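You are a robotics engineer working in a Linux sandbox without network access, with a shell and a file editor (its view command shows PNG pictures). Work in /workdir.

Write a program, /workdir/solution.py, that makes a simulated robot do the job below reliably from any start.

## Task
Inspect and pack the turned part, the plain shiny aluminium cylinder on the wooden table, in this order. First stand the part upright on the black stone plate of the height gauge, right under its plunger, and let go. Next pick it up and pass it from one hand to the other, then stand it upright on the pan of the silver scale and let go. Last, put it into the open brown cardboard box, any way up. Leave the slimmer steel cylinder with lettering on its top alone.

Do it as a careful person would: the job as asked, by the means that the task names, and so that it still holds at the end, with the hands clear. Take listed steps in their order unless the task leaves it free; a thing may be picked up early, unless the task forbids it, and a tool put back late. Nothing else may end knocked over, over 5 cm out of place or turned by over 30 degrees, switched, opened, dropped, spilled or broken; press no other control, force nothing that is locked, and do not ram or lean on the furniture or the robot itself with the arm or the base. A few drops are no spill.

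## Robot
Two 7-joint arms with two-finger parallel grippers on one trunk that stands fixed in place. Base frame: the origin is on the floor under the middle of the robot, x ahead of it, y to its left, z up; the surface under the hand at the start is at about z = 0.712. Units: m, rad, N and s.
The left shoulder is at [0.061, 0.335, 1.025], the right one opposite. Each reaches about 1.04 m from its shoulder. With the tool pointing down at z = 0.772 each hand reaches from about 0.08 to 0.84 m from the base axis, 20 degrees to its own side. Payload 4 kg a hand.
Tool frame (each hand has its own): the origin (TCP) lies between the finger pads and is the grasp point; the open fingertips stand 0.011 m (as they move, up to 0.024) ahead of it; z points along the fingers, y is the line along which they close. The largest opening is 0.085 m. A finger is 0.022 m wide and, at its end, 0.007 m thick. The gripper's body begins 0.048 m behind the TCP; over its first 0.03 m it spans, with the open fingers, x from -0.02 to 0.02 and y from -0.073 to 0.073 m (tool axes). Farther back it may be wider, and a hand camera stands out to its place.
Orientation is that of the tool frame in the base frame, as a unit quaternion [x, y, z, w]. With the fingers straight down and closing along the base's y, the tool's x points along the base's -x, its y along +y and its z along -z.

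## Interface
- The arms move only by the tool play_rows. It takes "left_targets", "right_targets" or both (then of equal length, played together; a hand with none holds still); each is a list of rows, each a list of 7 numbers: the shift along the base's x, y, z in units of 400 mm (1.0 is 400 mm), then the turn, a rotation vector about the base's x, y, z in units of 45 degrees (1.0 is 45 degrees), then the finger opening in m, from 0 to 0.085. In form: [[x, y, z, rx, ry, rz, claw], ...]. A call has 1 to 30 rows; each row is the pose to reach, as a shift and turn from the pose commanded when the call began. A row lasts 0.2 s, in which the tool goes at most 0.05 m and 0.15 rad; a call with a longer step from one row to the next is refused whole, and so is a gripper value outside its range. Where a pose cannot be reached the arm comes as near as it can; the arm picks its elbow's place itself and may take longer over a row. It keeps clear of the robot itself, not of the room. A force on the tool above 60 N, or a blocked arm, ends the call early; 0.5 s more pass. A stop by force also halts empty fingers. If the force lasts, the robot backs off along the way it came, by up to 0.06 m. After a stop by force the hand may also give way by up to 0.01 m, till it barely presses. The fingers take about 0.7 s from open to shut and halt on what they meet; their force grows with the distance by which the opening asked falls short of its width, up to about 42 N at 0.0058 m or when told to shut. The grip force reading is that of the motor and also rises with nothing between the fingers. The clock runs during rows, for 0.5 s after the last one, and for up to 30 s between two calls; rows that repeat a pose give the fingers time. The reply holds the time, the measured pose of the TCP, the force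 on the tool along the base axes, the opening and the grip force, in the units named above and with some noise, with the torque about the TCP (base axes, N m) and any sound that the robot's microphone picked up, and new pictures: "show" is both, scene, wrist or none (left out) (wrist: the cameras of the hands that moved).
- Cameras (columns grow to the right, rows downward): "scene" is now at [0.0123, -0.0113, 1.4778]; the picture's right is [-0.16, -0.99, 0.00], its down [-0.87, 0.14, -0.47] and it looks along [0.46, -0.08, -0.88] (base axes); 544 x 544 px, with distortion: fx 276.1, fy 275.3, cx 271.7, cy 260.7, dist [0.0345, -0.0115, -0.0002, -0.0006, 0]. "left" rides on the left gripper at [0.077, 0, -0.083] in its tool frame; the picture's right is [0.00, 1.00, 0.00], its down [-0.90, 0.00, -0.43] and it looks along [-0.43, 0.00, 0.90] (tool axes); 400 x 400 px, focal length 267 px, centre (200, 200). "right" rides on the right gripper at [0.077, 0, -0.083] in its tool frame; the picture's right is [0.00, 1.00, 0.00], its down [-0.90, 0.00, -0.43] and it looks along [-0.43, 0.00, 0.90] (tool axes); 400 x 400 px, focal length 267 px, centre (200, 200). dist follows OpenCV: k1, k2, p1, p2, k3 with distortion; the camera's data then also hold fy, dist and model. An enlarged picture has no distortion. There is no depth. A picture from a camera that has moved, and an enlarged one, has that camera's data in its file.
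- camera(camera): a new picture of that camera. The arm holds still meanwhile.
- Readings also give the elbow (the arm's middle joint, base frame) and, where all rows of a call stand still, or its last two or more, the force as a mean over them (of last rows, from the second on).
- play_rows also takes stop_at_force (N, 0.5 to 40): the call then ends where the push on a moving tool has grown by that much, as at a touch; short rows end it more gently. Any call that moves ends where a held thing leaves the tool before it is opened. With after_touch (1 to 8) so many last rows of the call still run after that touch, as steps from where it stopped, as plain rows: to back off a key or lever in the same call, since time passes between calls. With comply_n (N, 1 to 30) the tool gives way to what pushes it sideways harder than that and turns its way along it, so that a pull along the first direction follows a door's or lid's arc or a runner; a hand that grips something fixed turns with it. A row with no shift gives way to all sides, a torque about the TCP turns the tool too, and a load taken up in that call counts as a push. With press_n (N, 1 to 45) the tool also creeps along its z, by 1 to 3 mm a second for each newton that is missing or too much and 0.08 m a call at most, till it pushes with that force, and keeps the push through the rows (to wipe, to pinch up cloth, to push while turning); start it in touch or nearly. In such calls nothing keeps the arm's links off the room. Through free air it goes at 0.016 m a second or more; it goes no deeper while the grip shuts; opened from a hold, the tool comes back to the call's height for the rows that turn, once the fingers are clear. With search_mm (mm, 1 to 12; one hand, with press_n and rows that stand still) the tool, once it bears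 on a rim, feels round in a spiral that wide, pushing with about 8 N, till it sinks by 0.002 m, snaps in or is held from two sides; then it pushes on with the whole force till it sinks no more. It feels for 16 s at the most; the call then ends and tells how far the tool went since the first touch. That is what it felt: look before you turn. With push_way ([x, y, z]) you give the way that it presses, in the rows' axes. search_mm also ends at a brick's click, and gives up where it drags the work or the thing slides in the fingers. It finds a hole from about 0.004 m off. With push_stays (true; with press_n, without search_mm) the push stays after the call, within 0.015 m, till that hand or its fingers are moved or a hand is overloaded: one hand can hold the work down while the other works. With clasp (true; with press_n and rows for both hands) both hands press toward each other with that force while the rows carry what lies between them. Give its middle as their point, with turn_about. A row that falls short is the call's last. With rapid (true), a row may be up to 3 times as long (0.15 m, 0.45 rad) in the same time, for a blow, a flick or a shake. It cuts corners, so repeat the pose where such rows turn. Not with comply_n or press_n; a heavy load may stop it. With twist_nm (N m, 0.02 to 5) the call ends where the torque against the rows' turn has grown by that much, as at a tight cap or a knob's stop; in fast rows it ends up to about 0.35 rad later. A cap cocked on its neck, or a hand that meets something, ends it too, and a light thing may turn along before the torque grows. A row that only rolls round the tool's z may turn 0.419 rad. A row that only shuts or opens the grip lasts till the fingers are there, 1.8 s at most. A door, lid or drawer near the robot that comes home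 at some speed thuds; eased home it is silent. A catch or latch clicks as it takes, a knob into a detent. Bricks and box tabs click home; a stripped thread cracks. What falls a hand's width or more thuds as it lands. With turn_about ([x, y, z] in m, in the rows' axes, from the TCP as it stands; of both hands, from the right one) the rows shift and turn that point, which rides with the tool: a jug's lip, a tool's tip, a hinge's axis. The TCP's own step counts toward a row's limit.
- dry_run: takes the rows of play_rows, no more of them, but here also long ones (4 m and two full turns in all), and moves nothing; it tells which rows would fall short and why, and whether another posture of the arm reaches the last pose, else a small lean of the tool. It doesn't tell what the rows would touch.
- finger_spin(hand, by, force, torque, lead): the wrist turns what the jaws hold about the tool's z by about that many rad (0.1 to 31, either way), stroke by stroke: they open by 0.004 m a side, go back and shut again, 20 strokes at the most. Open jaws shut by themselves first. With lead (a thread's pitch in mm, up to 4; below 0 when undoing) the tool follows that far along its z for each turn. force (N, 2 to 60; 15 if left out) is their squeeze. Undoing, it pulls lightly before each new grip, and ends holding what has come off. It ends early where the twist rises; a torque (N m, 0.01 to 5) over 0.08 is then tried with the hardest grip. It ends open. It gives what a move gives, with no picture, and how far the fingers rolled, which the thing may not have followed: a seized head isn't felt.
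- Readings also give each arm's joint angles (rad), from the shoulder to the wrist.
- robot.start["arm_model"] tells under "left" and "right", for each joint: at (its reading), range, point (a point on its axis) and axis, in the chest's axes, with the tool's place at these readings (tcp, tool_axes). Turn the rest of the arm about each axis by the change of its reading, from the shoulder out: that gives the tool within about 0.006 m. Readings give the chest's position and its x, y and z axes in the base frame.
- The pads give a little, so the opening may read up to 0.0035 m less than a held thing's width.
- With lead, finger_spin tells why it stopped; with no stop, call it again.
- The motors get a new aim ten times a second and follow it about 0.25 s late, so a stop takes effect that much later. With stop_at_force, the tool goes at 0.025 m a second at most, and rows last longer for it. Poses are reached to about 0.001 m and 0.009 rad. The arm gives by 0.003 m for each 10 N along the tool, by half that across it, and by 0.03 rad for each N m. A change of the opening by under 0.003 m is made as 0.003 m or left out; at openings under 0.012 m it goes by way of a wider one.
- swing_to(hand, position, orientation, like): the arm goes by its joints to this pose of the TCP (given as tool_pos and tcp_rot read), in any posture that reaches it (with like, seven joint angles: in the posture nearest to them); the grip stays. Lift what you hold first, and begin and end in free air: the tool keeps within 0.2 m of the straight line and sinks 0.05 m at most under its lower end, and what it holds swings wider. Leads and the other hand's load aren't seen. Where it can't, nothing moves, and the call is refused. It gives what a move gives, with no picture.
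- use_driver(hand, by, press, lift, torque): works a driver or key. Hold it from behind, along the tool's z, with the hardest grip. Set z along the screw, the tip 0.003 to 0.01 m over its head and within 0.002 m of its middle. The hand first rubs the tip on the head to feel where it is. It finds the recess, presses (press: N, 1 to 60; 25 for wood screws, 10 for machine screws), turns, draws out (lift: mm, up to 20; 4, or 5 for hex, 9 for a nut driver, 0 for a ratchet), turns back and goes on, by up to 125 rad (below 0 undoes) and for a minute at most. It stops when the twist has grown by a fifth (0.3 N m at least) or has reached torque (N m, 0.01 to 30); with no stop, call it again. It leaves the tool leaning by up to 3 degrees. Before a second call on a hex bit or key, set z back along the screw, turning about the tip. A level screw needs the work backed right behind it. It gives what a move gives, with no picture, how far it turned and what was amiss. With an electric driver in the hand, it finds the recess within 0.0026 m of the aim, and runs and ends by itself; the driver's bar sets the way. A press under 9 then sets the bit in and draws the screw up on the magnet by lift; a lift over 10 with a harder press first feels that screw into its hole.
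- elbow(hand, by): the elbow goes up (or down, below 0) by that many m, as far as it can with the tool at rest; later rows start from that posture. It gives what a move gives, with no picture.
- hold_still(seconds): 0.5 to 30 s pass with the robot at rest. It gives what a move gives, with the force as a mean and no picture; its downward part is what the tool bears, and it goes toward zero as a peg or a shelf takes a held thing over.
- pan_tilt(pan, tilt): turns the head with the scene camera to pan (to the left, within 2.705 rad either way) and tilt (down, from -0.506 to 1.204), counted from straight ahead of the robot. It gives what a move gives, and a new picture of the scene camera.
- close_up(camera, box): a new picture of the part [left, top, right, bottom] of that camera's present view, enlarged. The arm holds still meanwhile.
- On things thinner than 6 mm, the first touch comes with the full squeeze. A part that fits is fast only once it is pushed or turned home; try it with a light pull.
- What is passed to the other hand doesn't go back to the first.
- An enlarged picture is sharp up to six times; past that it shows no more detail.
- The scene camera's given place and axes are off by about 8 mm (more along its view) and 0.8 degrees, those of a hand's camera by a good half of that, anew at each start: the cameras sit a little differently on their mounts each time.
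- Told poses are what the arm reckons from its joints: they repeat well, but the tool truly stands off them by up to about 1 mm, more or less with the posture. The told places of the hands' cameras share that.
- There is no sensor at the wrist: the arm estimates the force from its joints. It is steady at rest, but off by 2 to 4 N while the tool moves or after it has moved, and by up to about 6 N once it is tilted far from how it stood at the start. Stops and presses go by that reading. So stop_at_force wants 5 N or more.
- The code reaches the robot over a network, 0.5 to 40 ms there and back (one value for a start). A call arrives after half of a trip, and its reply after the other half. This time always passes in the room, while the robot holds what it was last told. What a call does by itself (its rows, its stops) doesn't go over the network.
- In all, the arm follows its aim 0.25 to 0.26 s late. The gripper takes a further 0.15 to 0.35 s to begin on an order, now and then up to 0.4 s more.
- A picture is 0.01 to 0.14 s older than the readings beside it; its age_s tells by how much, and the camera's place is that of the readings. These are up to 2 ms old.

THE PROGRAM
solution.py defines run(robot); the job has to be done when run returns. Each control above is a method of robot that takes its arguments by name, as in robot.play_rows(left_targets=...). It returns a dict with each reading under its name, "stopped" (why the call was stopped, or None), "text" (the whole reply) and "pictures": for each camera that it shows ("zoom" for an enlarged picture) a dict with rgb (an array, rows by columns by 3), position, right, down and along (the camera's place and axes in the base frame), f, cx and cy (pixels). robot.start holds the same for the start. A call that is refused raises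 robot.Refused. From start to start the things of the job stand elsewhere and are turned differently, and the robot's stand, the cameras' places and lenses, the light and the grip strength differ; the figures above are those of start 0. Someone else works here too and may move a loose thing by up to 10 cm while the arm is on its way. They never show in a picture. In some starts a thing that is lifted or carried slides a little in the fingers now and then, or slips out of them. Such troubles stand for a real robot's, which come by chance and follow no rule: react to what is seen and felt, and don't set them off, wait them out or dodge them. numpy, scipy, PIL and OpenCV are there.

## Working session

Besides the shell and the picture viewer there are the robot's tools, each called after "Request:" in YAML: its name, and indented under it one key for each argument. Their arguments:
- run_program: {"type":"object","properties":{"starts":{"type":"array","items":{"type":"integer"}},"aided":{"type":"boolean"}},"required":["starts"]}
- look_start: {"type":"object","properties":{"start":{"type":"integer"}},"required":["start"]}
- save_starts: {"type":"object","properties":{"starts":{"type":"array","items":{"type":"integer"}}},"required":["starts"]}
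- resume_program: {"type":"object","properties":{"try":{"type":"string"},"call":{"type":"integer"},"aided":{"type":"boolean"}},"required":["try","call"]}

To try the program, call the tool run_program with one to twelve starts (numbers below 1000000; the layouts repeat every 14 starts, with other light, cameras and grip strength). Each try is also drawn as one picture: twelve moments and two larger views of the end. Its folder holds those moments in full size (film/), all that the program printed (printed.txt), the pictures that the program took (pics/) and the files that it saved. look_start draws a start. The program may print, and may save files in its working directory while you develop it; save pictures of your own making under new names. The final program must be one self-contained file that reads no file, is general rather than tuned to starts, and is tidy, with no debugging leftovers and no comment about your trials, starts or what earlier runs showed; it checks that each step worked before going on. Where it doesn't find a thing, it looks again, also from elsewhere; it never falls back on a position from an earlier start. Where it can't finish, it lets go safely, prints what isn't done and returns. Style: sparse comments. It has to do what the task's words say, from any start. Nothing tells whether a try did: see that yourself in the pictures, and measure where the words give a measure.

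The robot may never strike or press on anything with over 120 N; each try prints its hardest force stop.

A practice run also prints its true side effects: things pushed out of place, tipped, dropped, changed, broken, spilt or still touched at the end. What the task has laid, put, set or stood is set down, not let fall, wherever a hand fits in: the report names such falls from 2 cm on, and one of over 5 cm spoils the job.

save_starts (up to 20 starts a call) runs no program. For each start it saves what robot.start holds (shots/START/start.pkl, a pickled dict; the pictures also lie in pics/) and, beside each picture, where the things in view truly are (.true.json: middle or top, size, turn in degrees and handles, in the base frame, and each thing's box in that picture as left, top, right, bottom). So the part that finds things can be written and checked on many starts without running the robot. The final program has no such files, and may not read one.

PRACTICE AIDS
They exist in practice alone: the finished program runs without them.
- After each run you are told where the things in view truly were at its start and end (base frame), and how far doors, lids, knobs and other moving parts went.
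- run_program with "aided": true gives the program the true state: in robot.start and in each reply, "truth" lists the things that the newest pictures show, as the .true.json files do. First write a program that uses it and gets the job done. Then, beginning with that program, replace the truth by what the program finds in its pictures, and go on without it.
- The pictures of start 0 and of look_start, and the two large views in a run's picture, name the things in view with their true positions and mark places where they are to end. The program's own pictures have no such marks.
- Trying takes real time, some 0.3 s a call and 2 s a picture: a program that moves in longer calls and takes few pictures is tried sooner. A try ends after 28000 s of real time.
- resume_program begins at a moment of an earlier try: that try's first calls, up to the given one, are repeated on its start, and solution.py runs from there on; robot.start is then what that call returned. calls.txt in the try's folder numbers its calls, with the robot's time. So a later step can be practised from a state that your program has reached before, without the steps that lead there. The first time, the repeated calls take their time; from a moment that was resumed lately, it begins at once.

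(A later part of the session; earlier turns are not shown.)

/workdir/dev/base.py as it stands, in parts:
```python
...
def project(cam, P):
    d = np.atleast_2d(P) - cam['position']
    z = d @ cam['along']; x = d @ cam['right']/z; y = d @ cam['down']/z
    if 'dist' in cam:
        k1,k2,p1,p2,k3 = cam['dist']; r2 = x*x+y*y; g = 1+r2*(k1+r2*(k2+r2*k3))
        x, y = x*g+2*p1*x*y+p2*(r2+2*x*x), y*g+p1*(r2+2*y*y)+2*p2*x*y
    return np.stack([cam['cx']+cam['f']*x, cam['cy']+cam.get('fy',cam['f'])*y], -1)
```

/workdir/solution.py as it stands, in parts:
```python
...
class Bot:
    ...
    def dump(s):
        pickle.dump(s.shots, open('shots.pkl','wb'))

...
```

View /workdir/tmp/a.png

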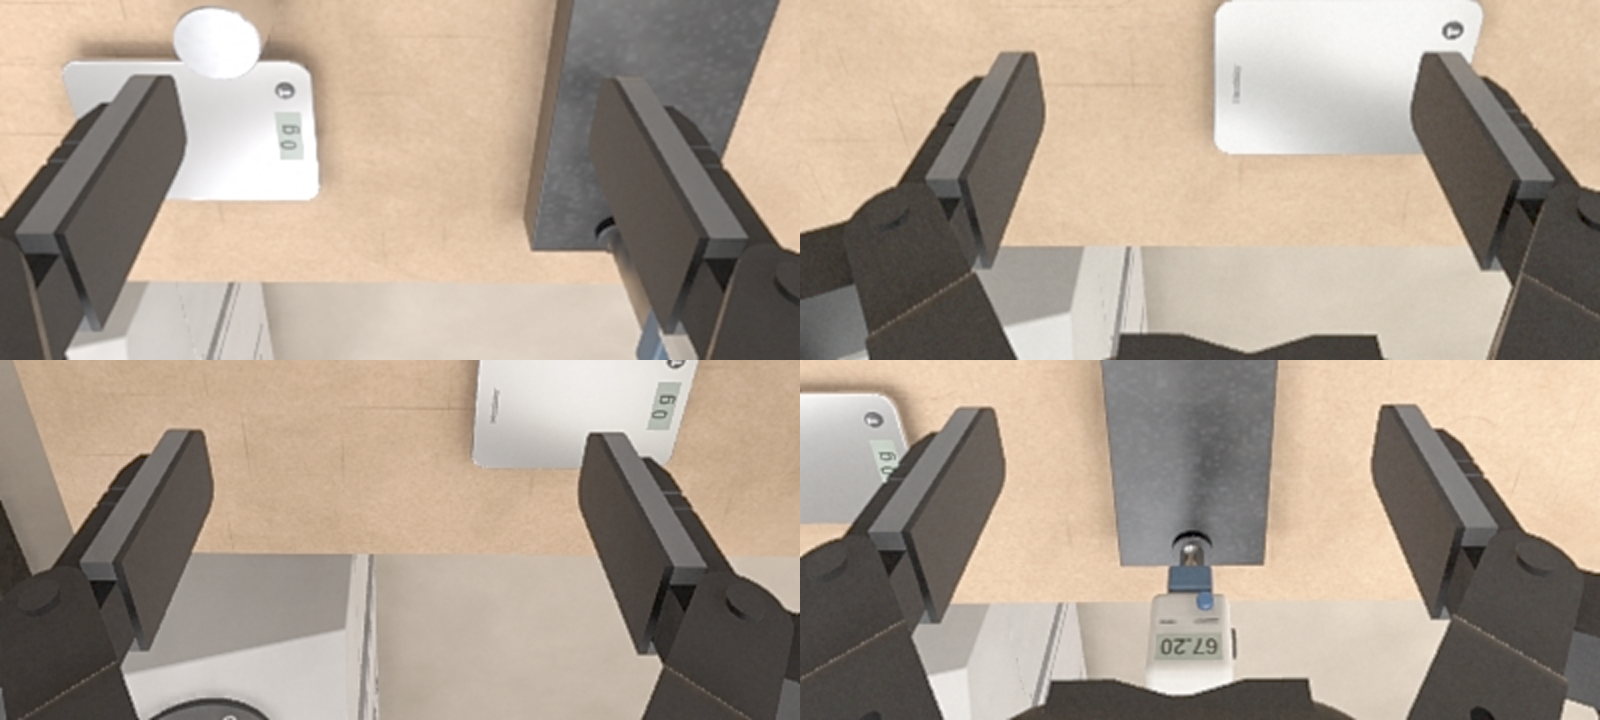

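```bash
cd /workdir; cat > dev/p1_model.py <<'EOF'
"""Gauge, hand over, weigh and pack the turned aluminium part."""
from collections import namedtuple
from itertools import product

import cv2
import numpy as np
from scipy.ndimage import gaussian_filter1d, map_coordinates
from scipy.optimize import least_squares
from scipy.spatial.transform import Rotation

# Sizes in m. The gauge's own x runs from its free end to its column; the scale's keys lie at its +y.
TABLE = 0.712
PART_R, PART_H = 0.0325, 0.068
MASTER_R = 0.025
PLATE = (0.15, 0.08, 0.04)
SCALE = (0.085, 0.11, 0.018)
BOX = (0.084, 0.047, 0.078)
BOX_FLOOR = 0.004
UNDER_PLUNGER = (0.0375, 0.0)
PLATE_REST = (-0.08, 0.0)
PAN = (0.0, -0.018)

OPEN = 0.085
TOP_GRIP, SIDE_GRIP = 0.043, 0.024
SIDE_PITCH = np.radians(15)
UP = np.array([0.0, 0.0, 1.0])

# Each solid: x, y, half length, half width, corner radius, foot and top over the thing's foot.
SOLIDS = {
    "part": [(0, 0, PART_R, PART_R, PART_R, 0, PART_H)],
    "master": [(0, 0, MASTER_R, MASTER_R, MASTER_R, 0, PART_H)],
    "scale": [(0, 0, SCALE[0], SCALE[1], 0.02, 0, SCALE[2] + 0.002)],
    "gauge": [(0, 0, PLATE[0], PLATE[1], 0, 0, PLATE[2]),
              (0.038, 0, 0.019, 0.031, 0.005, 0.158, 0.228),
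              (0.083, 0, 0.054, 0.02, 0, 0.137, 0.161),
              (0.115, 0, 0.014, 0.014, 0.014, 0, 0.24),
              (0.115, 0, 0.023, 0.023, 0.023, 0, 0.05)],
    "box": [(s * (BOX[0] - 0.002), 0, 0.002, BOX[1], 0, 0, BOX[2]) for s in (-1, 1)]
           + [(0, s * (BOX[1] - 0.002), BOX[0], 0.002, 0, 0, BOX[2]) for s in (-1, 1)],
}

Pose = namedtuple("Pose", "p R")


class Trouble(Exception):
    """A step did not work."""


class Place(namedtuple("Place", "x y yaw z", defaults=(0.0, TABLE))):
    """Where the foot of a thing stands."""

    @property
    def p(self):
        return np.array([self.x, self.y, self.z])

    def at(self, x, y, z=0.0):
        c, s = np.cos(self.yaw), np.sin(self.yaw)
        return np.stack(np.broadcast_arrays(self.x + c * x - s * y, self.y + s * x + c * y, self.z + z), -1)

    def local(self, points):
        return (points - self.p) @ yawed(self.yaw)


def yawed(angle):
    c, s = np.cos(angle), np.sin(angle)
    return np.array([[c, -s, 0], [s, c, 0], [0, 0, 1]])


def turned(rotvec):
    return Rotation.from_rotvec(rotvec).as_matrix()


def turn_between(a, b):
    return Rotation.from_matrix(b @ a.T).as_rotvec()


def wrapped(angle):
    return (angle + np.pi) % (2 * np.pi) - np.pi


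def pointing(heading, pitch, camera_up=True):
    """Tool axes for fingers that point along a heading, pitched down, and close level."""
    z = np.array([np.cos(pitch), 0, -np.sin(pitch)])
    y = np.array([0.0, -1.0 if camera_up else 1.0, 0.0])
    return yawed(heading) @ np.column_stack([np.cross(y, z), y, z])


def backed(pose, by):
    return Pose(pose.p - by * pose.R[:, 2], pose.R)


def raised(pose, by):
    return Pose(pose.p + by * UP, pose.R)


def between(poses, step=0.04, turn=0.13):
    """Evenly spaced poses on the straight legs through the given ones."""
    out = [poses[0]]
    for a, b in zip(poses, poses[1:]):
        shift, spin = b.p - a.p, turn_between(a.R, b.R)
        n = int(max(1, np.ceil(np.linalg.norm(shift) / step), np.ceil(np.linalg.norm(spin) / turn)))
        out += [Pose(a.p + shift * i / n, turned(spin * i / n) @ a.R) for i in range(1, n + 1)]
    return out


def hand_balls(opening):
    """Balls (x, y, z, radius in tool axes) that cover a hand."""
    w = opening / 2
    balls = [(0, 0, z, r) for z, r in ((-0.07, 0.022), (-0.095, 0.026), (-0.125, 0.039), (-0.16, 0.042),
                                       (-0.2, 0.047), (-0.25, 0.047), (-0.31, 0.05))]
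    balls.append((0.077, 0, -0.092, 0.022))
    for s in (-1, 1):
        balls += [(x, s * (w + 0.005), z, 0.006) for x in (-0.006, 0.006) for z in (0.011, -0.002)]
        balls += [(0, s * (w + 0.008), -0.018, 0.012), (0, s * (w + 0.012), -0.04, 0.017),
                  (0, s * (w + 0.012), -0.065, 0.02), (0, s * 0.035, -0.09, 0.022),
                  (0.055, s * 0.025, -0.17, 0.026)]
    return np.array(balls)


def distance(points, things):
    """How far each point is from the nearest of the things."""
    nearest = np.full(points.shape[:-1], 9.0)
    for name, place in things.items():
        q = place.local(points)
        for x, y, a, b, r, foot, top in SOLIDS[name]:
            dx, dy = np.abs(q[..., 0] - x) - a + r, np.abs(q[..., 1] - y) - b + r
            side = np.hypot(np.maximum(dx, 0), np.maximum(dy, 0)) + np.minimum(np.maximum(dx, dy), 0) - r
            over = np.maximum(foot - q[..., 2], q[..., 2] - top)
            gap = np.hypot(np.maximum(side, 0), np.maximum(over, 0)) + np.minimum(np.maximum(side, over), 0)
            nearest = np.minimum(nearest, gap)
    return nearest


def clearance(poses, things, opening=OPEN):
    """The least room between a hand at any of the poses and the things or the table."""
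    balls = hand_balls(opening)
    points = np.array([pose.p + balls[:, :3] @ pose.R.T for pose in poses])
    return (np.minimum(distance(points, things), points[..., 2] - TABLE) - balls[:, 3]).min()


class Chain:
    """The joints of one arm."""

    def __init__(self, model, chest):
        self.at, self.limits = np.array(model["at"]), np.array(model["range"])
        self.points = np.array(model["point"]) + chest
        self.axes = np.array([a / np.linalg.norm(a) for a in model["axis"]])
        self.cross = [np.cross(np.eye(3), a) for a in self.axes]
        axes = Rotation.from_matrix(np.array(model["tool_axes"]).T).as_matrix()
        self.tool = Pose(np.array(model["tcp"]) + chest, axes)
        straight, points, axes = self.forward(np.zeros(7))
        self.shoulder, self.straight = points[1], straight.R
        self.lengths = np.diff([points[1, 2], points[3, 2], points[5, 2], straight.p[2]])
        self.signs = np.sign(axes[:, 1] + axes[:, 2])

    def forward(self, q):
        R, t, points, axes = np.eye(3), np.zeros(3), [], []
        for by, point, axis, k in zip(q - self.at, self.points, self.axes, self.cross):
            points.append(R @ point + t)
            axes.append(R @ axis)
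            R = R @ (np.eye(3) + np.sin(by) * k + (1 - np.cos(by)) * k @ k)
            t = points[-1] - R @ point
        return Pose(R @ self.tool.p + t, R @ self.tool.R), np.array(points), np.array(axes)

    def solve(self, q, goal):
        """The posture next to q that reaches the goal, or None."""
        for _ in range(12):
            pose, points, axes = self.forward(q)
            miss = np.r_[goal.p - pose.p, 0.3 * turn_between(pose.R, goal.R)]
            if np.linalg.norm(miss) < 5e-4:
                return q
            J = np.hstack([np.cross(axes, pose.p - points), 0.3 * axes]).T
            step = J.T @ np.linalg.solve(J @ J.T + 1e-4 * np.eye(6), miss)
            q = q + step * min(1, 0.3 / np.abs(step).max())
        return None

    def reaches(self, pose):
        return 0.29 < np.linalg.norm(backed(pose, self.lengths[2]).p - self.shoulder) < 0.70

    def postures(self, pose):
        """Postures for a pose, with the elbow up or out."""
        upper, fore, hand = self.lengths
        span = backed(pose, hand).p - self.shoulder
        far = np.linalg.norm(span)
        if not abs(upper - fore) < far < upper + fore:
            return
        way = span / far
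        side = np.cross(UP, way) / np.hypot(*way[:2])
        lean = np.arccos((upper ** 2 + far ** 2 - fore ** 2) / (2 * upper * far))
        for swivel in np.sign(self.shoulder[1]) * np.array([0.45, 0.8, 0.1]):
            out = np.cos(swivel) * np.cross(way, side) + np.sin(swivel) * side
            u = np.cos(lean) * way + np.sin(lean) * out
            f = (span - upper * u) / fore
            hinge = np.cross(u, f) / np.linalg.norm(np.cross(u, f))
            arm = Rotation.from_matrix(np.column_stack([np.cross(hinge, u), hinge, u])).as_euler("ZYZ")
            forearm = np.column_stack([np.cross(hinge, f), hinge, f])
            wrist = Rotation.from_matrix(forearm.T @ pose.R @ self.straight.T).as_euler("ZYZ")
            for joints in (wrist, wrist * [1, -1, 1] + [np.pi, 0, np.pi]):
                q = self.solve(wrapped(np.r_[arm, np.arccos(u @ f), joints] * self.signs), pose)
                if q is not None:
                    yield q

    def follow(self, q, poses):
        """The postures along a path, or None where a joint would come near its stop."""
        track = []
        for pose in between(poses, 0.06, 0.2):
            q = self.solve(q, pose)
            if q is None or np.minimum(q - self.limits[:, 0], self.limits[:, 1] - q).min() < 0.12:
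                return None
            track.append(q)
        return track

    def link_room(self, track, things):
        joints = np.array([self.forward(q)[1] for q in track])
        points = np.concatenate([joints[:, 3] + s * (joints[:, 5] - joints[:, 3]) for s in np.linspace(0, 1, 5)])
        return np.minimum(distance(points, things), points[:, 2] - TABLE).min() - 0.055

    def posture_for(self, poses, things, near):
        """A posture at the first pose from which the arm can follow all the others, or None."""
        if not all(self.reaches(pose) for pose in poses):
            return None
        for q in sorted(self.postures(poses[0]), key=lambda q: np.abs(q - near)[4:].max() > 2.5):
            track = self.follow(q, poses)
            if track and self.link_room(track, things) > 0.03:
                return q
        return None
EOF
cat > dev/p2_arm.py <<'EOF'


class Slipped(Trouble):
    """The part has left the fingers."""


class Arm:
    """Moves one hand and keeps its newest readings."""

    def __init__(self, robot, hand):
        self.robot, self.hand, self.reading = robot, hand, robot.start
        self.chain = Chain(robot.start["arm_model"][hand], np.array(robot.start["chest position"]))
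        self.claw = OPEN
        self.hold = None  # the middle of the held part's foot, in tool axes

    @property
    def pose(self):
        turn = Rotation.from_quat(self.reading[self.hand + "_tcp_rot"])
        return Pose(np.array(self.reading[self.hand + "_tool_pos"]), turn.as_matrix())

    @property
    def joints(self):
        return np.array(self.reading[self.hand + "_joint angles"])

    @property
    def opening(self):
        return self.reading[self.hand + "_opening"]

    @property
    def force(self):
        return np.array(self.reading[self.hand + "_wrist_force"])

    @property
    def foot(self):
        return self.pose.p + self.pose.R @ self.hold

    def has_part(self):
        return 2 * PART_R - 0.007 < self.opening < 2 * PART_R + 0.005

    def play(self, rows, **options):
        self.reading = self.robot.play_rows(**{self.hand + "_targets": rows}, show="none", **options)
        if self.hold is not None and (not self.has_part() or "left" in (self.reading["stopped"] or "")):
            raise Slipped("the part slipped out of the %s hand" % self.hand)
        return self.reading["stopped"]

    def move(self, *poses, step=0.04, turn=0.13, touch=None):
        """Go straight through the poses. Returns whether a touch ended the move."""
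        options = {"stop_at_force": touch} if touch else {}
        path = between([self.pose, *poses], step, turn)
        for first in range(0, len(path) - 1, 30):
            base = path[first]
            rows = [np.r_[(pose.p - base.p) / 0.4, turn_between(base.R, pose.R) / (np.pi / 4), self.claw].tolist()
                    for pose in path[first + 1:first + 31]]
            stopped = self.play(rows, **options)
            if stopped and touch:
                return True
            if stopped:
                raise Trouble("the %s arm was stopped: %s" % (self.hand, stopped))
        if np.linalg.norm(self.pose.p - poses[-1].p) > 0.012:
            raise Trouble("the %s arm fell short" % self.hand)
        return False

    def set_fingers(self, opening):
        self.claw = opening
        self.play([[0, 0, 0, 0, 0, 0, opening]] * 3)

    def let_go(self, opening=OPEN):
        self.hold = None
        self.set_fingers(opening)

    def travel(self, goal, posture, things):
        """Bring the empty hand to a pose and posture, over whatever stands between."""
        start = self.pose
        lifts = sorted(product((0, 0.06, 0.12, 0.2, 0.3), repeat=2), key=sum)
        for margin, (rise, drop) in product((0.05, 0.025), lifts):
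            a, b = raised(start, rise), raised(goal, drop)
            up, down = self.chain.follow(self.joints, [start, a]), self.chain.follow(posture, [goal, b])
            if not down or (rise and not up):
                continue
            track = np.linspace(up[-1] if rise else self.joints, down[-1], 25)
            swing = [self.chain.forward(q)[0] for q in track]
            legs = between([start, a], 0.02) + between([b, goal], 0.02)
            if (min(clearance(swing, things), self.chain.link_room(track, things)) < margin
                    or clearance(legs, things) < min(0.02, clearance([start, goal], things) - 0.002)):
                continue
            if rise:
                self.move(a)
            try:
                self.reading = self.robot.swing_to(
                    hand=self.hand, position=b.p.tolist(), like=down[-1].tolist(),
                    orientation=Rotation.from_matrix(b.R).as_quat().tolist())
            except self.robot.Refused as why:
                DEBUG("refused", why)
                self.move(start)
                continue
            self.move(goal)
            return
        raise Trouble("no free way for the %s arm" % self.hand)
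EOF
cat > dev/ex2.py <<'EOF'
import pickle
def DEBUG(*a): print(*a)
def run(robot):
    np.set_printoptions(precision=4, suppress=True)
    L, R = Arm(robot,'left'), Arm(robot,'right')
    things = {'gauge':Place(0.615,0.32),'scale':Place(0.635,-0.08),'master':Place(.295,.3),'part':Place(.387,.115),'box':Place(.371,-.329,np.radians(-114))}
    def go(a,pose):
        q=a.chain.posture_for([pose],things,a.joints); print('want',q)
        a.travel(pose,q,things); print('got',a.joints,a.reading['time'],a.reading['stopped'])
    go(L,Pose(np.array([0.40,0.5,1.08]),pointing(0.3,np.pi/2)))
    go(R,Pose(np.array([0.40,-0.5,1.08]),pointing(-0.3,np.pi/2)))
    r=robot.pan_tilt(pan=0,tilt=0.9); print(r['text'][-300:])
    print(robot.dry_run(left_targets=[[0.2,0,0,0,0,0,0.085],[1.2,0,0,0,0,0,0.085]]))
    go(L,Pose(np.array([0.62,0.0,1.1]),pointing(-np.pi/2,0)))
    go(R,Pose(np.array([0.45,0.0,1.0]),pointing(0.6,0.2)))
    robot.camera(camera='scene')
    L.move(Pose(L.pose.p, L.pose.R@yawed(np.pi/2)))
    go(R,Pose(np.array([0.40,-0.5,1.08]),pointing(-0.3,np.pi/2)))
    L.move(Pose(np.array([0.45,-0.1,1.2]), pointing(-np.pi/2,0)))
    c=robot.camera(camera='scene')['pictures']['scene']
    d=np.array([0.45,0,1.2])-c['position']; 
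    L.move(Pose(L.pose.p, turned(np.array([0,1,0])*(np.pi/2+np.arctan2(-d[2],d[0])-np.pi/2))@L.pose.R))
    out=[]
    for k in range(2):
        c=robot.camera(camera='scene')['pictures']['scene']
        z=robot.close_up(camera='scene',box=[130,60,390,320])['pictures']['zoom']
        out.append((z,L.pose.p,L.pose.R,L.opening))
        if k==0: L.set_fingers(0.065); print(L.reading['text']); L.move(Pose(L.pose.p, L.pose.R@yawed(-np.pi/2)))
    pickle.dump(out,open('shots.pkl','wb'))
EOF
cat dev/p1_model.py dev/p2_arm.py dev/ex2.py > solution.py
cat > dev/t1.py <<'EOF'
import sys; sys.path.insert(0,'.')
from solution import *
np.set_printoptions(precision=3, suppress=True)
d=pickle.load(open('shots/0/start.pkl','rb'))
for h,poses in (('left',[Pose(np.array([0.40,0.5,1.08]),pointing(0.3,np.pi/2)),Pose(np.array([0.62,0.0,1.1]),pointing(-np.pi/2,0))]),('right',[Pose(np.array([0.40,-0.5,1.08]),pointing(-0.3,np.pi/2)),Pose(np.array([0.45,0.0,1.0]),pointing(0.6,0.2))])):
    c=Chain(d['arm_model'][h],np.array(d['chest position'])); print(c.lengths,c.signs)
    for p in poses:
        print(np.array(list(c.postures(p))), c.posture_for([p],{},c.at))
EOF
python3 dev/t1.py
```

```text
[0.421 0.314 0.309] [-1.  1.  1.  1.  1.  1.  1.]
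[[-1.323  0.38  -1.222  1.538  0.358  1.474 -0.211]
 [-1.322  0.38  -1.223  1.539 -2.784 -1.474  2.929]
 [-1.384  0.577 -1.548  1.536  0.576  1.587 -0.449]
 [-1.384  0.576 -1.549  1.538 -2.566 -1.587  2.691]
 [-0.809  0.192 -0.421  1.553  0.079  1.414  0.082]
 [-0.808  0.192 -0.422  1.553 -3.062 -1.413 -3.061]] [-0.809  0.192 -0.421  1.553  0.079  1.414  0.082]
[[-0.261  0.941 -0.564  1.391 -1.274  1.22   2.219]
 [-0.26   0.941 -0.563  1.389  1.868 -1.22  -0.925]
 [-0.418  1.08  -0.943  1.384 -0.976  0.988  2.1  ]
 [-0.417  1.079 -0.943  1.382  2.166 -0.989 -1.044]
 [-0.036  0.864 -0.128  1.402 -1.526  1.472  2.262]
 [-0.035  0.864 -0.128  1.399  1.615 -1.472 -0.882]] [-0.261  0.941 -0.564  1.391 -1.274  1.22   2.219]
[0.421 0.314 0.31 ] [ 1.  1. -1.  1. -1.  1. -1.]
[[-1.323  0.381 -1.223  1.538  0.358  1.474 -0.211]
 [-1.323  0.38  -1.223  1.539 -2.784 -1.474  2.929]
 [-1.384  0.577 -1.548  1.536  0.577  1.587 -0.449]
 [-1.385  0.576 -1.549  1.538 -2.566 -1.587  2.691]
 [-0.81   0.192 -0.422  1.553  0.079  1.414  0.082]
 [-0.809  0.192 -0.423  1.553 -3.062 -1.414 -3.061]] [-0.81   0.192 -0.422  1.553  0.079  1.414  0.082]
[[ 0.345  0.727 -0.709  2.605  2.774  1.576 -2.738]
 [ 0.342  0.727 -0.708  2.606 -0.365 -1.577  0.403]
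 [ 0.142  0.94  -1.083  2.599  2.729  1.718 -2.422]
 [ 0.141  0.942 -1.081  2.601 -0.41  -1.718  0.719]
 [ 0.72   0.597 -0.171  2.618  2.864  1.461 -3.066]
 [ 0.718  0.597 -0.17   2.619 -0.274 -1.461  0.075]] None
```

```bash
cd /workdir; python3 - <<'EOF'
s=open('dev/ex2.py').read()
s=s.replace("    go(R,Pose(np.array([0.45,0.0,1.0]),pointing(0.6,0.2)))\n    robot.camera(camera='scene')\n    L.move(Pose(L.pose.p, L.pose.R@yawed(np.pi/2)))\n    go(R,Pose(np.array([0.40,-0.5,1.08]),pointing(-0.3,np.pi/2)))\n    L.move(Pose(np.array([0.45,-0.1,1.2]), pointing(-np.pi/2,0)))\n","")
s=s.replace("go(L,Pose(np.array([0.62,0.0,1.1]),pointing(-np.pi/2,0)))","go(L,Pose(np.array([0.45,-0.1,1.2]),pointing(-np.pi/2,0)))")
open('dev/ex2.py','w').write(s)
EOF
cat dev/p1_model.py dev/p2_arm.py dev/ex2.py > solution.py
```

```text
(no output)
```

Request:
run_program:
  starts: [0]
  aided: true

```text
start 0: the program ran to its end; ended at 32 s after 16 calls; force stops 0; side effects: none; picture: runs/004_start0/film.png
truly, at the start (base frame, m): turned aluminium part middle [0.387, 0.115, 0.746], turned 160.0 degrees; measuring spot top [0.65, 0.32, 0.752], turned 180.0 degrees; bench scale pan top [0.635, -0.098, 0.73], turned 180.0 degrees; small shipping box middle [0.371, -0.329, 0.751], turned -114.0 degrees; bench scale middle [0.635, -0.08, 0.721], turned 180.0 degrees; bench scale tare button middle [0.58, 0.006, 0.731], slid to -0.0 (shut 0.0, open 0.002); steel setting master middle [0.295, 0.3, 0.746], turned 180.0 degrees; height gauge middle [0.615, 0.32, 0.832], turned 180.0 degrees
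truly, at the end (base frame, m): turned aluminium part middle [0.387, 0.115, 0.746], turned 160.0 degrees; measuring spot top [0.65, 0.32, 0.752], turned 180.0 degrees; bench scale pan top [0.635, -0.098, 0.73], turned 180.0 degrees; small shipping box middle [0.371, -0.329, 0.751], turned -114.0 degrees
truly, parts that move: bench scale tare button slides from 0 (shut) to 2 (open) mm: -0 at the start, -0 to -0 on the way, -0 at the end

[0.27, 0.19, 0.15]
right_opening: 0.0853
right_grasp_force: 0.1
right_joint angles: [-0.817, 0.194, -0.429, 1.553, 0.08, 1.414, 0.08]
right_elbow: [0.109, -0.391, 1.4381]
chest position: [-0.0, -0.0, 1.0246]
chest axes: [[1.0, 0.0, 0.0], [0.0, 1.0, 0.0], [0.0, 0.0, 1.0]]
head pan, tilt: [0.0, 0.901]
{'stopped': None, 'text': 'left hand would fall short: row 2 (row 2: joint 4, 6 at its end (1 is at the shoulder); short by 0.201 m and 0.0 rad; no clear posture reaches the last pose from here)', 'left hand would fall short': 'row 2 (row 2: joint 4, 6 at its end (1 is at the shoulder); short by 0.201 m and 0.0 rad; no clear posture reaches the last pose from here)', 'truth': [{'name': 'turned aluminium part', 'centre': [0.387, 0.115, 0.746], 'size': [0.065, 0.065, 0.068], 'yaw': 160.0, 'tilt': 0, 'foot_top_z': [0.712, 0.78]}, {'name': 'measuring spot', 'top': [0.65, 0.32, 0.752], 'size': [0.072, 0.072], 'yaw': 180.0}, {'name': 'bench scale pan', 'top': [0.635, -0.098, 0.73], 'size': [0.146, 0.14], 'yaw': 180.0}, {'name': 'small shipping box', 'centre': [0.371, -0.329, 0.751], 'size': [0.168, 0.094, 0.078], 'yaw': -114.0, 'tilt': 0, 'foot_top_z': [0.712, 0.79]}, {'name': 'steel setting master', 'centre': [0.295, 0.3, 0.746], 'size': [0.05, 0.05, 0.068], 'yaw': 180.0, 'tilt': 0, 'foot_top_z': [0.712, 0.78]}, {'name': 'height gauge', 'centre':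 [0.615, 0.32, 0.832], 'size': [0.3, 0.16, 0.24], 'yaw': 180.0, 'tilt': 0, 'foot_top_z': [0.712, 0.952]}], 'pictures': {}}
want [-0.2784  0.5781 -0.847   1.8533 -1.588   0.9429  2.3712]
got [-0.269  0.569 -0.831  1.855 -1.6    0.951  2.379] 26.0 None
time: 29.3
left_tool_pos: [0.4505, -0.0998, 1.2001]
left_tcp_rot: [0.626, -0.329, 0.33, 0.626]
left_wrist_force: [0.3, 3.1, 1.5]
left_mean force: [0.28, 3.17, 1.43]
left_ft_torque: [0.33, -0.12, -0.28]
left_opening: 0.0652
left_grasp_force: 0.1
left_joint angles: [-0.269, 0.571, -0.831, 1.854, -1.595, 0.953, 1.77]
left_elbow: [0.274, 0.397, 1.3808]
right_tool_pos: [0.3999, -0.5001, 1.0803]
right_tcp_rot: [0.989, -0.15, 0.0, 0.0]
right_wrist_force: [1.1, -2.3, -0.6]
right_mean force: [1.32, -2.44, -0.48]
right_ft_torque: [0.27, 0.21, 0.1]
right_opening: 0.0853
right_grasp_force: 0.1
right_joint angles: [-0.817, 0.194, -0.429, 1.553, 0.08, 1.414, 0.08]
right_elbow: [0.109, -0.391, 1.4381]
left joints allow a turn about the tool's z of: [1.222, -4.712]
chest position: [-0.0, -0.0, 1.0246]
chest axes: [[1.0, 0.0, 0.0], [0.0, 1.0, 0.0], [0.0, 0.0, 1.0]]
head pan, tilt: [0.0, 0.901]
```

```bash
cd /workdir; cat runs/004_start0/calls.txt | tr '\n' ';'; cat > dev/t2.py <<'EOF'
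import sys; sys.path.insert(0,'.'); sys.path.insert(0,'dev')
from solution import *
from base import project
out=pickle.load(open('runs/004_start0/shots.pkl','rb'))
ims=[]
for z,p,R,o in out:
    im=cv2.resize((255*(z['rgb'][...,::-1]/255.)**0.6).astype(np.uint8),None,fx=1.5,fy=1.5)
    for x,y,zz,r in hand_balls(o):
        P=p+R@[x,y,zz]; u,v=project(z,P)[0]*1.5
        cv2.circle(im,(int(u),int(v)),int(1.5*r*z['f']/((P-z['position'])@z['along'])),(0,0,255),1)
    ims.append(im[100:750])
cv2.imwrite('tmp/a.png',np.hstack(ims))
EOF
python3 dev/t2.py
```

```text
1 7.7 s swing_to;2 8.4 s play_rows;3 16.1 s swing_to;4 16.8 s play_rows;5 17.9 s pan_tilt;6 17.9 s dry_run;7 25.2 s swing_to;8 26.0 s play_rows;9 26.1 s camera;10 27.6 s play_rows;11 27.6 s camera;12 27.6 s close_up;13 29.3 s play_rows;14 32.5 s play_rows;15 32.5 s camera;16 32.5 s close_up;
```

View /workdir/tmp/a.png

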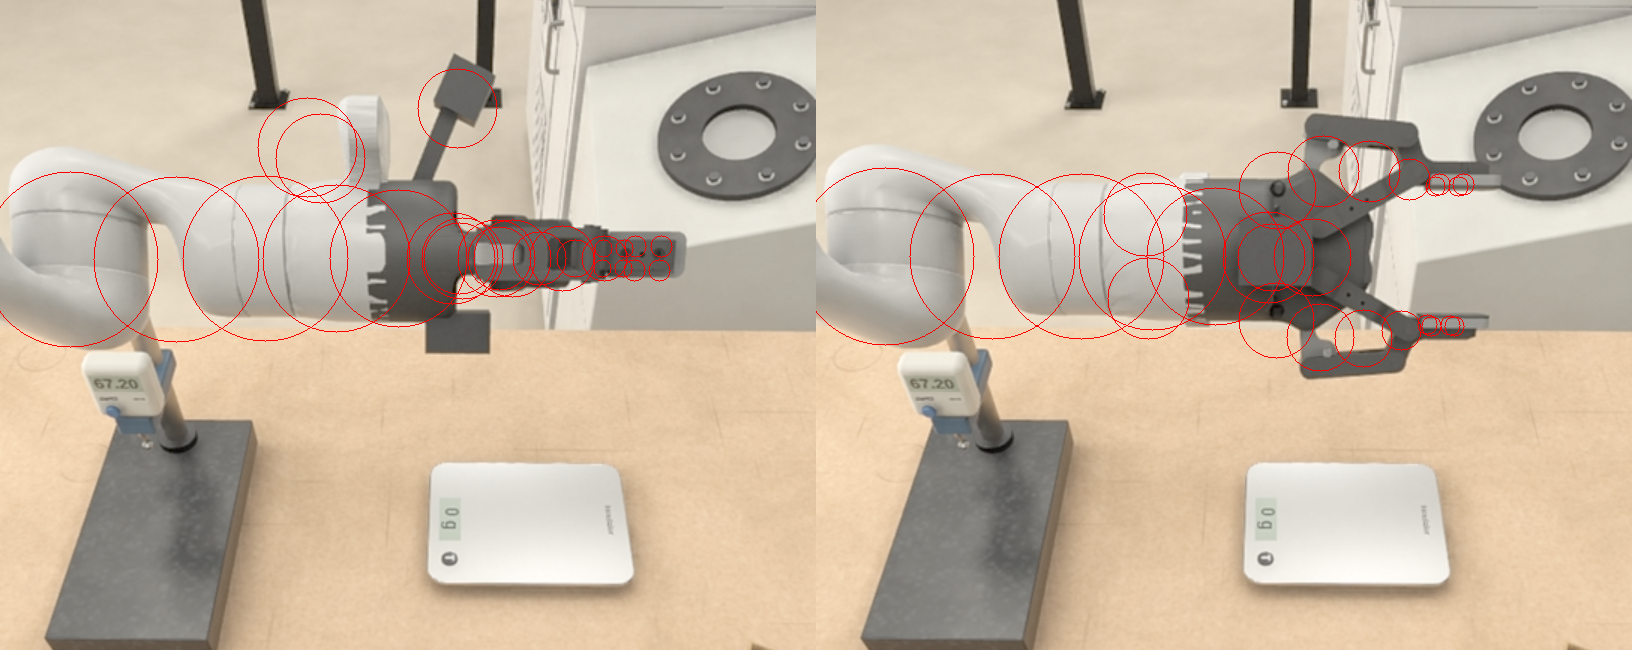

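```bash
cd /workdir; python3 - <<'EOF'
s=open('dev/p1_model.py').read()
a=s.index('def hand_balls'); b=s.index('def distance')
s=s[:a]+'''def hand_balls(opening):
    """Balls (x, y, z, radius in tool axes) that cover a hand."""
    w = opening / 2
    balls = [(0, 0, z, r) for z, r in ((-0.068, 0.02), (-0.09, 0.022), (-0.135, 0.041), (-0.17, 0.042),
                                       (-0.21, 0.047), (-0.26, 0.047), (-0.31, 0.05))]
    balls += [(0.09, 0, -0.104, 0.02), (0.06, 0, -0.12, 0.012), (0.062, 0, -0.16, 0.02)]
    for s in (-1, 1):
        balls += [(x, s * (w + 0.004), z, 0.005) for x in (-0.006, 0.006) for z in (0.012, 0.0)]
        balls += [(0, s * (w + 0.006), -0.016, 0.011), (0, s * (w + 0.012), -0.035, 0.015),
                  (0, s * 0.035, -0.06, 0.02), (0, s * 0.035, -0.09, 0.02), (0.062, s * 0.03, -0.16, 0.02)]
        balls += [(0, s * 0.059, z, 0.015) for z in (-0.05, -0.07, -0.09)]
        balls += [(-0.044, s * 0.008, z, 0.012) for z in (-0.1, -0.116)]
    return np.array(balls)


'''+s[b:]
s=s.replace("TOP_GRIP, SIDE_GRIP = 0.043, 0.024\nSIDE_PITCH = np.radians(15)","GRIP = 2 * PART_R")
s=s.replace("        for q in sorted(self.postures(poses[0]), key=lambda q: np.abs(q - near)[4:].max() > 2.5):","        for q in sorted(self.postures(poses[0]), key=lambda q: abs(q[4]) > 1.9):")
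s=s.replace("def posture_for(self, poses, things, near):","def posture_for(self, poses, things):")
s=s.replace('''def backed(pose, by):''','''class Grip(namedtuple("Grip", "pitch camera_up height back", defaults=(0.0,))):
    """A way to hold the standing part."""

    def pose(self, foot, heading):
        return backed(Pose(foot + self.height * UP, pointing(heading, self.pitch, self.camera_up)), self.back)


SIDE_GRIP = Grip(np.radians(22), True, 0.024, 0.003)


def backed(pose, by):''')
open('dev/p1_model.py','w').write(s)
EOF
cat > dev/p4_job.py <<'EOF'


def heading_of(pose):
    """The heading of a hand whose camera is up; half a turn off where it is down."""
    return np.arctan2(pose.R[0, 1], -pose.R[1, 1])


def level_gap(a, b):
    return np.hypot(*(a - b)[:2])


class Job:
    def __init__(self, robot):
        self.robot = robot
        self.left, self.right = Arm(robot, "left"), Arm(robot, "right")
        self.eyes = Eyes(robot)
        self.things = self.eyes.things

    @property
    def others(self):
        return {name: place for name, place in self.things.items() if name != "part"}

    def bearing(self, arm, point):
        way = point - arm.chain.shoulder
        return np.arctan2(way[1], way[0])

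    def go(self, arm, *choices):
        """Take the empty hand to the first of these poses that suits it."""
        for pose in choices:
            posture = arm.chain.posture_for([pose], self.things)
            if posture is not None and clearance([pose], self.things) > 0.04:
                return arm.travel(pose, posture, self.things)
        raise Trouble("the %s arm has no pose to go to" % arm.hand)

    def park(self, arm):
        side = np.sign(arm.chain.shoulder[1])
        pose = Pose(np.array([0.4, 0.5 * side, 1.08]), pointing(0.3 * side, np.pi / 2))
        if np.linalg.norm(arm.pose.p - pose.p) > 0.02:
            self.go(arm, pose)

    def inspect(self, arm, name):
        """Measure a thing with the camera of an empty hand."""
        middle = self.things[name].p + 0.04 * UP
        views = []
        for pitch, turn in product(np.radians([60, 45, 30]), np.radians([0, 30, -30, 60, -60, 90, -90])):
            R = pointing(self.bearing(arm, middle) + turn, pitch)
            views.append(Pose(middle - R @ [0.0, 0, 0.24], R))
        self.go(arm, *views)
        self.eyes.measure(arm, name)

    def route(self, start, goal, hold):
        """Poses that carry the part low over the table from one hand pose to another."""
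        shift = (goal.p - start.p) * [1, 1, 0]
        across = np.cross(UP, shift) / max(np.linalg.norm(shift), 1e-6)
        ends = [pose.p + pose.R @ hold for pose in (start, goal)]
        middle = Pose((start.p + goal.p) / 2, turned(turn_between(start.R, goal.R) / 2) @ start.R)
        fragile = {name: self.things[name] for name in ("master",)}
        best = None
        for detour in (0, 0.06, -0.06, 0.12, -0.12, 0.18, -0.18):
            via = Pose(middle.p + detour * across, middle.R)
            for height in max(ends[0][2], ends[1][2]) + np.arange(0.02, 0.14, 0.015):
                poses = [raised(pose, height - (pose.p + pose.R @ hold)[2]) for pose in (start, via, goal)]
                path = between(poses, 0.02)
                feet = np.array([pose.p + pose.R @ hold for pose in path])
                rims = feet[:, None] + PART_R * np.array([yawed(a)[:, 0] for a in np.arange(8) * np.pi / 4])
                body = np.concatenate([rims, rims + PART_H * UP, feet[:, None]], 1)
                if min(distance(body, self.others).min(), clearance(path, self.others, GRIP)) < 0.017:
                    continue
                over = distance(feet * [1, 1, 0] + TABLE * UP, fragile).min() < PART_R + 0.02
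                cost = 0.3 * abs(detour) + height + 0.1 * over
                if best is None or cost < best[0]:
                    best = cost, poses
                break
        return best and best[1]

    def grip_clear(self, pose, reach=0.07):
        return clearance(between([backed(pose, reach), pose], 0.015), self.others) > 0.004

    def top_grip(self, arm, goal, goal_headings, height):
        """A grip from above with which the arm can bring the part from where it stands to the goal."""
        foot = self.things["part"].p
        turns = np.radians([0, 25, -25, 50, -50, 75, -75, 100, -100, 130, -130, 180])
        for room, pitch, camera_up in product((0.02, 0.008), np.radians([90, 75, 60, 50]), (True, False)):
            grip = Grip(pitch, camera_up, height)
            ends = [grip.pose(goal, heading) for heading in goal_headings]
            ends = [end for end in ends if arm.chain.reaches(raised(end, 0.08)) and arm.chain.reaches(end)
                    and clearance(between([backed(end, 0.08), end], 0.015), self.others) > 0.008]
            for heading in self.bearing(arm, foot) + turns:
                pose = grip.pose(foot, heading)
                if not arm.chain.reaches(pose) or clearance(between([backed(pose, 0.14), pose], 0.015), self.others) < room:
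                    continue
                for end in sorted(ends, key=lambda end: np.linalg.norm(turn_between(pose.R, end.R)))[:3]:
                    route = self.route(pose, end, pose.R.T @ (foot - pose.p))
                    posture = route and arm.chain.posture_for([backed(pose, 0.14), pose, *route, end], self.others)
                    if posture is not None:
                        DEBUG("top grip", arm.hand, np.degrees([pitch, heading]), camera_up, room, posture)
                        return pose, posture, end.R
        raise Trouble("the %s hand finds no grip on the part" % arm.hand)

    def side_grip(self):
        """A low grip from the side with which the left hand can work between the plate's end and the plunger."""
        gauge, foot = self.things["gauge"], self.things["part"].p
        for heading in gauge.yaw + np.radians([-30, -40, -20, -50, -60, 0, -75, 20, -90, 40, 60, 90]):
            pose, under, rest = (SIDE_GRIP.pose(p, heading) for p in
                                 (foot, gauge.at(*UNDER_PLUNGER, PLATE[2]), gauge.at(*PLATE_REST, PLATE[2])))
            path = [backed(pose, 0.09), pose, under, backed(under, 0.09), under, rest]
            if clearance(between(path, 0.015), self.others) > 0.003:
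                posture = self.left.chain.posture_for(path, self.others)
                if posture is not None:
                    DEBUG("side grip", np.degrees(heading), posture)
                    return pose, posture, pose.R
        raise Trouble("the left hand cannot reach under the plunger")

    def part_moved(self, arm):
        before = self.things["part"].p
        return self.eyes.measure(arm, "part").p - before

    def take(self, arm, choose, standoff):
        """Grip the part, looking on the way whether it is still there. Returns the axes planned for setting it down."""
        for _ in range(5):
            pose, posture, end = choose()
            start = backed(pose, standoff)
            if np.linalg.norm(arm.pose.p - start.p) + 0.2 * np.linalg.norm(turn_between(arm.pose.R, pose.R)) < 0.02:
                arm.move(start)
            else:
                arm.travel(start, posture, self.things)
            for back, leeway in ((0.06, 0.02), (0, 0.01), (None, 0.004)):
                shift = self.part_moved(arm)
                if np.linalg.norm(shift) > leeway:
                    break
                pose = Pose(pose.p + shift, pose.R)
                if back is None:
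                    arm.set_fingers(0.0)
                    DEBUG("grip", arm.opening, arm.reading[arm.hand + "_grasp_force"], arm.force)
                    if arm.has_part():
                        arm.hold = arm.pose.R.T @ (self.things.pop("part").p - arm.pose.p)
                        return end
                    arm.let_go()
                elif arm.move(backed(pose, back), step=0.02 if back else 0.005, touch=None if back else 10):
                    break
            DEBUG("take again", shift)
            arm.move(backed(arm.pose, max(0.0, standoff + (arm.pose.p - pose.p) @ pose.R[:, 2])))
        raise Trouble("the %s hand could not grip the part" % arm.hand)

    def carry(self, arm, foot, R):
        """Bring the held part over a place."""
        route = self.route(arm.pose, Pose(foot - R @ arm.hold, R), arm.hold)
        if not route:
            raise Trouble("no free way for the part")
        arm.move(route[0], step=0.015)
        self.eyes.check_hold(arm)
        arm.move(*route[1:], step=0.025, turn=0.1)
        self.eyes.check_hold(arm)

    def set_down(self, arm, foot, opening=OPEN):
        """Lower the held part till it stands, and let go."""
        R = arm.pose.R
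        down = Pose(foot - R @ arm.hold, R)
        arm.move(Pose(np.r_[down.p[:2], max(arm.pose.p[2], down.p[2] + 0.01)], R), step=0.015)
        touched = arm.move(raised(down, 0.004), step=0.005, touch=8)
        touched = touched or arm.move(raised(down, -0.008), step=0.001, touch=7)
        DEBUG("set down", touched, arm.foot - foot, arm.force, arm.reading["stopped"])
        self.eyes.check_hold(arm)
        if not touched or abs(arm.foot[2] - foot[2]) > 0.008:
            raise Trouble("the part did not come to rest where it should")
        self.release(arm, foot[2], opening)

    def release(self, arm, level, opening=OPEN):
        self.things["part"] = Place(*arm.foot[:2], 0.0, level)
        arm.let_go(opening)

    def confirm(self, arm, foot, within):
        """Draw the hand back and see that the part stands by itself at its place."""
        arm.move(backed(arm.pose, 0.09), step=0.015)
        self.robot.hold_still(seconds=1.5)
        part = self.eyes.measure(arm, "part")
        DEBUG("confirm", part.p - foot)
        return level_gap(part.p, foot) < within and abs(part.z - foot[2]) < 0.005

    def onto_plate(self):
        """Stand the part on the free end of the plate, where the hand can take it from the side."""
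        arm, gauge = self.left, self.things["gauge"]
        rest = gauge.at(*PLATE_REST, PLATE[2])
        headings = self.bearing(arm, rest) + np.radians([0, -20, 20, -40, 40, -60, 60])
        R = self.take(arm, lambda: self.top_grip(arm, rest, headings, 0.043), 0.14)
        self.carry(arm, rest, R)
        self.set_down(arm, rest)
        arm.move(backed(arm.pose, 0.09), step=0.02)

    def slide_to(self, foot):
        """Slide the held part over the plate, so that it lifts the plunger by its tapered tip only."""
        arm = self.left
        pose = arm.pose
        if arm.move(Pose(pose.p + (foot - arm.foot) * [1, 1, 0] + 0.001 * UP, pose.R), step=0.005, touch=15):
            raise Trouble("the part caught on the gauge")
        DEBUG("slid", arm.foot - foot, arm.force)

    def gauge_part(self):
        arm = self.left
        self.inspect(arm, "gauge")
        self.onto_plate()
        self.take(arm, self.side_grip, 0.09)
        self.eyes.check_hold(arm)
        under = self.things["gauge"].at(*UNDER_PLUNGER, PLATE[2])
        self.slide_to(under)
        self.release(arm, under[2])
        if not self.confirm(arm, under, 0.006):
            raise Trouble("the part is not under the plunger")

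    def meeting(self):
        """Where and how the right hand can take the part from the left one, low over bare table."""
        left, right = self.left, self.right
        pan = self.things["scale"].at(*PAN, SCALE[2])
        start, hold = left.pose, left.hold
        spots = [np.array([x, y, TABLE]) for x in np.arange(0.36, 0.78, 0.03) for y in np.arange(-0.21, 0.25, 0.03)]

        def cost(spot):
            room = distance(spot, self.others)
            return level_gap(spot, left.foot) + level_gap(spot, pan) + 5 * max(0.0, 0.11 - room)

        for spot in sorted(spots, key=cost):
            for height, heading, pitch in product((0.045, 0.07, 0.1), np.radians([-70, -90, -50]), np.radians([62, 52])):
                foot = spot + height * UP
                R = pointing(heading, SIDE_GRIP.pitch)
                give = Pose(foot - R @ hold, R)
                grip = Grip(pitch, False, 0.064)
                take = grip.pose(foot, heading + np.pi)
                if not (left.chain.reaches(give) and right.chain.reaches(take)):
                    continue
                if clearance(between([give, backed(give, 0.1)]) + [take], self.others) < 0.02:
                    continue
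                there = self.route(start, give, hold)
                if not there or not left.chain.follow(left.joints, [start, *there, give, backed(give, 0.1)]):
                    continue
                for turn in np.radians([30, 45, 15, 60]):
                    end = grip.pose(pan, self.bearing(right, pan) + turn)
                    on = right.chain.reaches(end) and self.route(take, end, take.R.T @ (foot - take.p))
                    posture = right.chain.posture_for([backed(take, 0.12), take, *on, end], self.others) if on else None
                    if posture is not None:
                        DEBUG("meeting", foot, np.degrees([heading, pitch, turn]), posture)
                        return give, take, posture, end.R
        raise Trouble("the hands find no place to meet")

    def hand_over(self):
        left, right = self.left, self.right
        self.take(left, self.side_grip, 0.09)
        self.slide_to(self.things["gauge"].at(*PLATE_REST, PLATE[2]))
        give, take, posture, end = self.meeting()
        right.travel(backed(take, 0.12), posture, self.others)
        self.carry(left, give.p + give.R @ left.hold, give.R)
        left.move(give, step=0.015)
        self.eyes.check_hold(left)
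        shift = (left.foot - take.p) * [1, 1, 0]
        take = Pose(take.p + shift, take.R)
        right.move(backed(take, 0.05), step=0.02)
        self.eyes.note(right, "meet")
        if right.move(take, step=0.005, touch=8):
            raise Trouble("the right hand met something")
        self.eyes.note(right, "meet")
        self.eyes.check_hold(left)
        right.set_fingers(0.0)
        DEBUG("both", right.reading["text"])
        if not right.has_part():
            raise Trouble("the right hand missed the part")
        right.hold = right.pose.R.T @ (left.foot - right.pose.p)
        left.let_go()
        left.move(backed(left.pose, 0.1), step=0.015)
        self.eyes.check_hold(right)
        return end

    def weigh(self, R):
        arm = self.right
        pan = self.things["scale"].at(*PAN, SCALE[2])
        self.carry(arm, pan, R)
        self.set_down(arm, pan)
        if not self.confirm(arm, pan, 0.025):
            raise Trouble("the part is not on the pan")

    def pack(self):
        arm = self.right
        box = self.things["box"]
        floor = box.at(0, 0, BOX_FLOOR)
        headings = box.yaw + np.radians([90, -90, 75, 105, -75, -105])
        R = self.take(arm, lambda: self.top_grip(arm, floor, headings, 0.048), 0.14)
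        self.carry(arm, floor, R)
        self.eyes.measure(arm, "box")
        self.set_down(arm, floor, 0.08)
        arm.move(raised(arm.pose, 0.05), step=0.01)
        arm.set_fingers(OPEN)
        if not self.confirm(arm, floor, 0.06):
            raise Trouble("the part is not in the box")

    def run(self):
        self.park(self.left)
        self.park(self.right)
        self.eyes.survey(self.left, self.right)
        self.inspect(self.right, "scale")
        self.inspect(self.right, "box")
        self.park(self.right)
        self.gauge_part()
        R = self.hand_over()
        self.weigh(R)
        self.park(self.left)
        self.pack()
        self.park(self.right)
        self.eyes.survey(self.left, self.right)
EOF
cat > dev/p3_aided.py <<'EOF'


import pickle, time
def DEBUG(*a): print(*a)
np.set_printoptions(precision=4, suppress=True, linewidth=160)
class Eyes:
    def __init__(self, robot):
        self.robot, self.things, self.log, self.true = robot, {}, [], {}
    def read(self, r):
        for t in r['truth']:
            n={'turned aluminium part':'part','small shipping box':'box','bench scale':'scale','steel setting master':'master','height gauge':'gauge'}.get(t['name'])
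            if n:
                pl=Place(t['centre'][0],t['centre'][1],wrapped(np.radians(t['yaw']-180)),t['foot_top_z'][0])
                self.true[n]=pl
                if n=='part': self.tilt=t['tilt']
    def note(self, arm, tag, cam=None, r=None):
        cam=cam or arm.hand
        r=r or self.robot.camera(camera=cam); self.read(r)
        self.log.append(dict(tag=tag,cam=cam,pic=list(r['pictures'].values())[0],true={k:tuple(v) for k,v in self.true.items()},truth=r['truth'],pose=tuple(arm.pose),opening=arm.opening,hold=arm.hold))
        return r
    def survey(self, left, right):
        self.robot.pan_tilt(pan=0,tilt=0.9)
        r=self.note(left,'survey','scene'); f=r['pictures']['scene']['f']; h=int(0.62*f)
        self.note(left,'surveyzoom','scene',self.robot.close_up(camera='scene',box=[272-h,272-h,272+h,272+h]))
        self.note(left,'park'); self.note(right,'park')
        self.things.update(self.true); DEBUG(self.things)
    def measure(self, arm, name):
        self.note(arm,name)
        old=self.things[name]; self.things[name]=self.true[name]
        if np.linalg.norm(old.p-self.things[name].p)>0.003: DEBUG('MOVED',name,self.things[name].p-old.p,'tcp',arm.pose.p,'t',arm.reading['time'])
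        return self.things[name]
    def check_hold(self, arm):
        self.note(arm,'hold')
        new=arm.pose.R.T@(self.true['part'].p-arm.pose.p)
        DEBUG('hold',arm.hand,self.true['part'].p-arm.foot,'tilt',self.tilt,'open',arm.opening,'F',arm.force,'t',arm.reading['time'])
        arm.hold=new
EOF
cat > dev/p5_dev.py <<'EOF'


def run(robot):
    job = Job(robot)
    try:
        job.run()
        print("DONE")
    except Trouble as e:
        print("TROUBLE", e, job.left.reading["stopped"], job.right.reading["stopped"])
        job.eyes.note(job.left, "trouble"); job.eyes.note(job.right, "trouble"); job.eyes.note(job.left, "trouble", "scene")
    finally:
        pickle.dump(job.eyes.log, open("shots.pkl", "wb"))
EOF
cat dev/p1_model.py dev/p2_arm.py dev/p3_aided.py dev/p4_job.py dev/p5_dev.py > solution.py; python3 -c "import solution"
```

```text
(no output)
```

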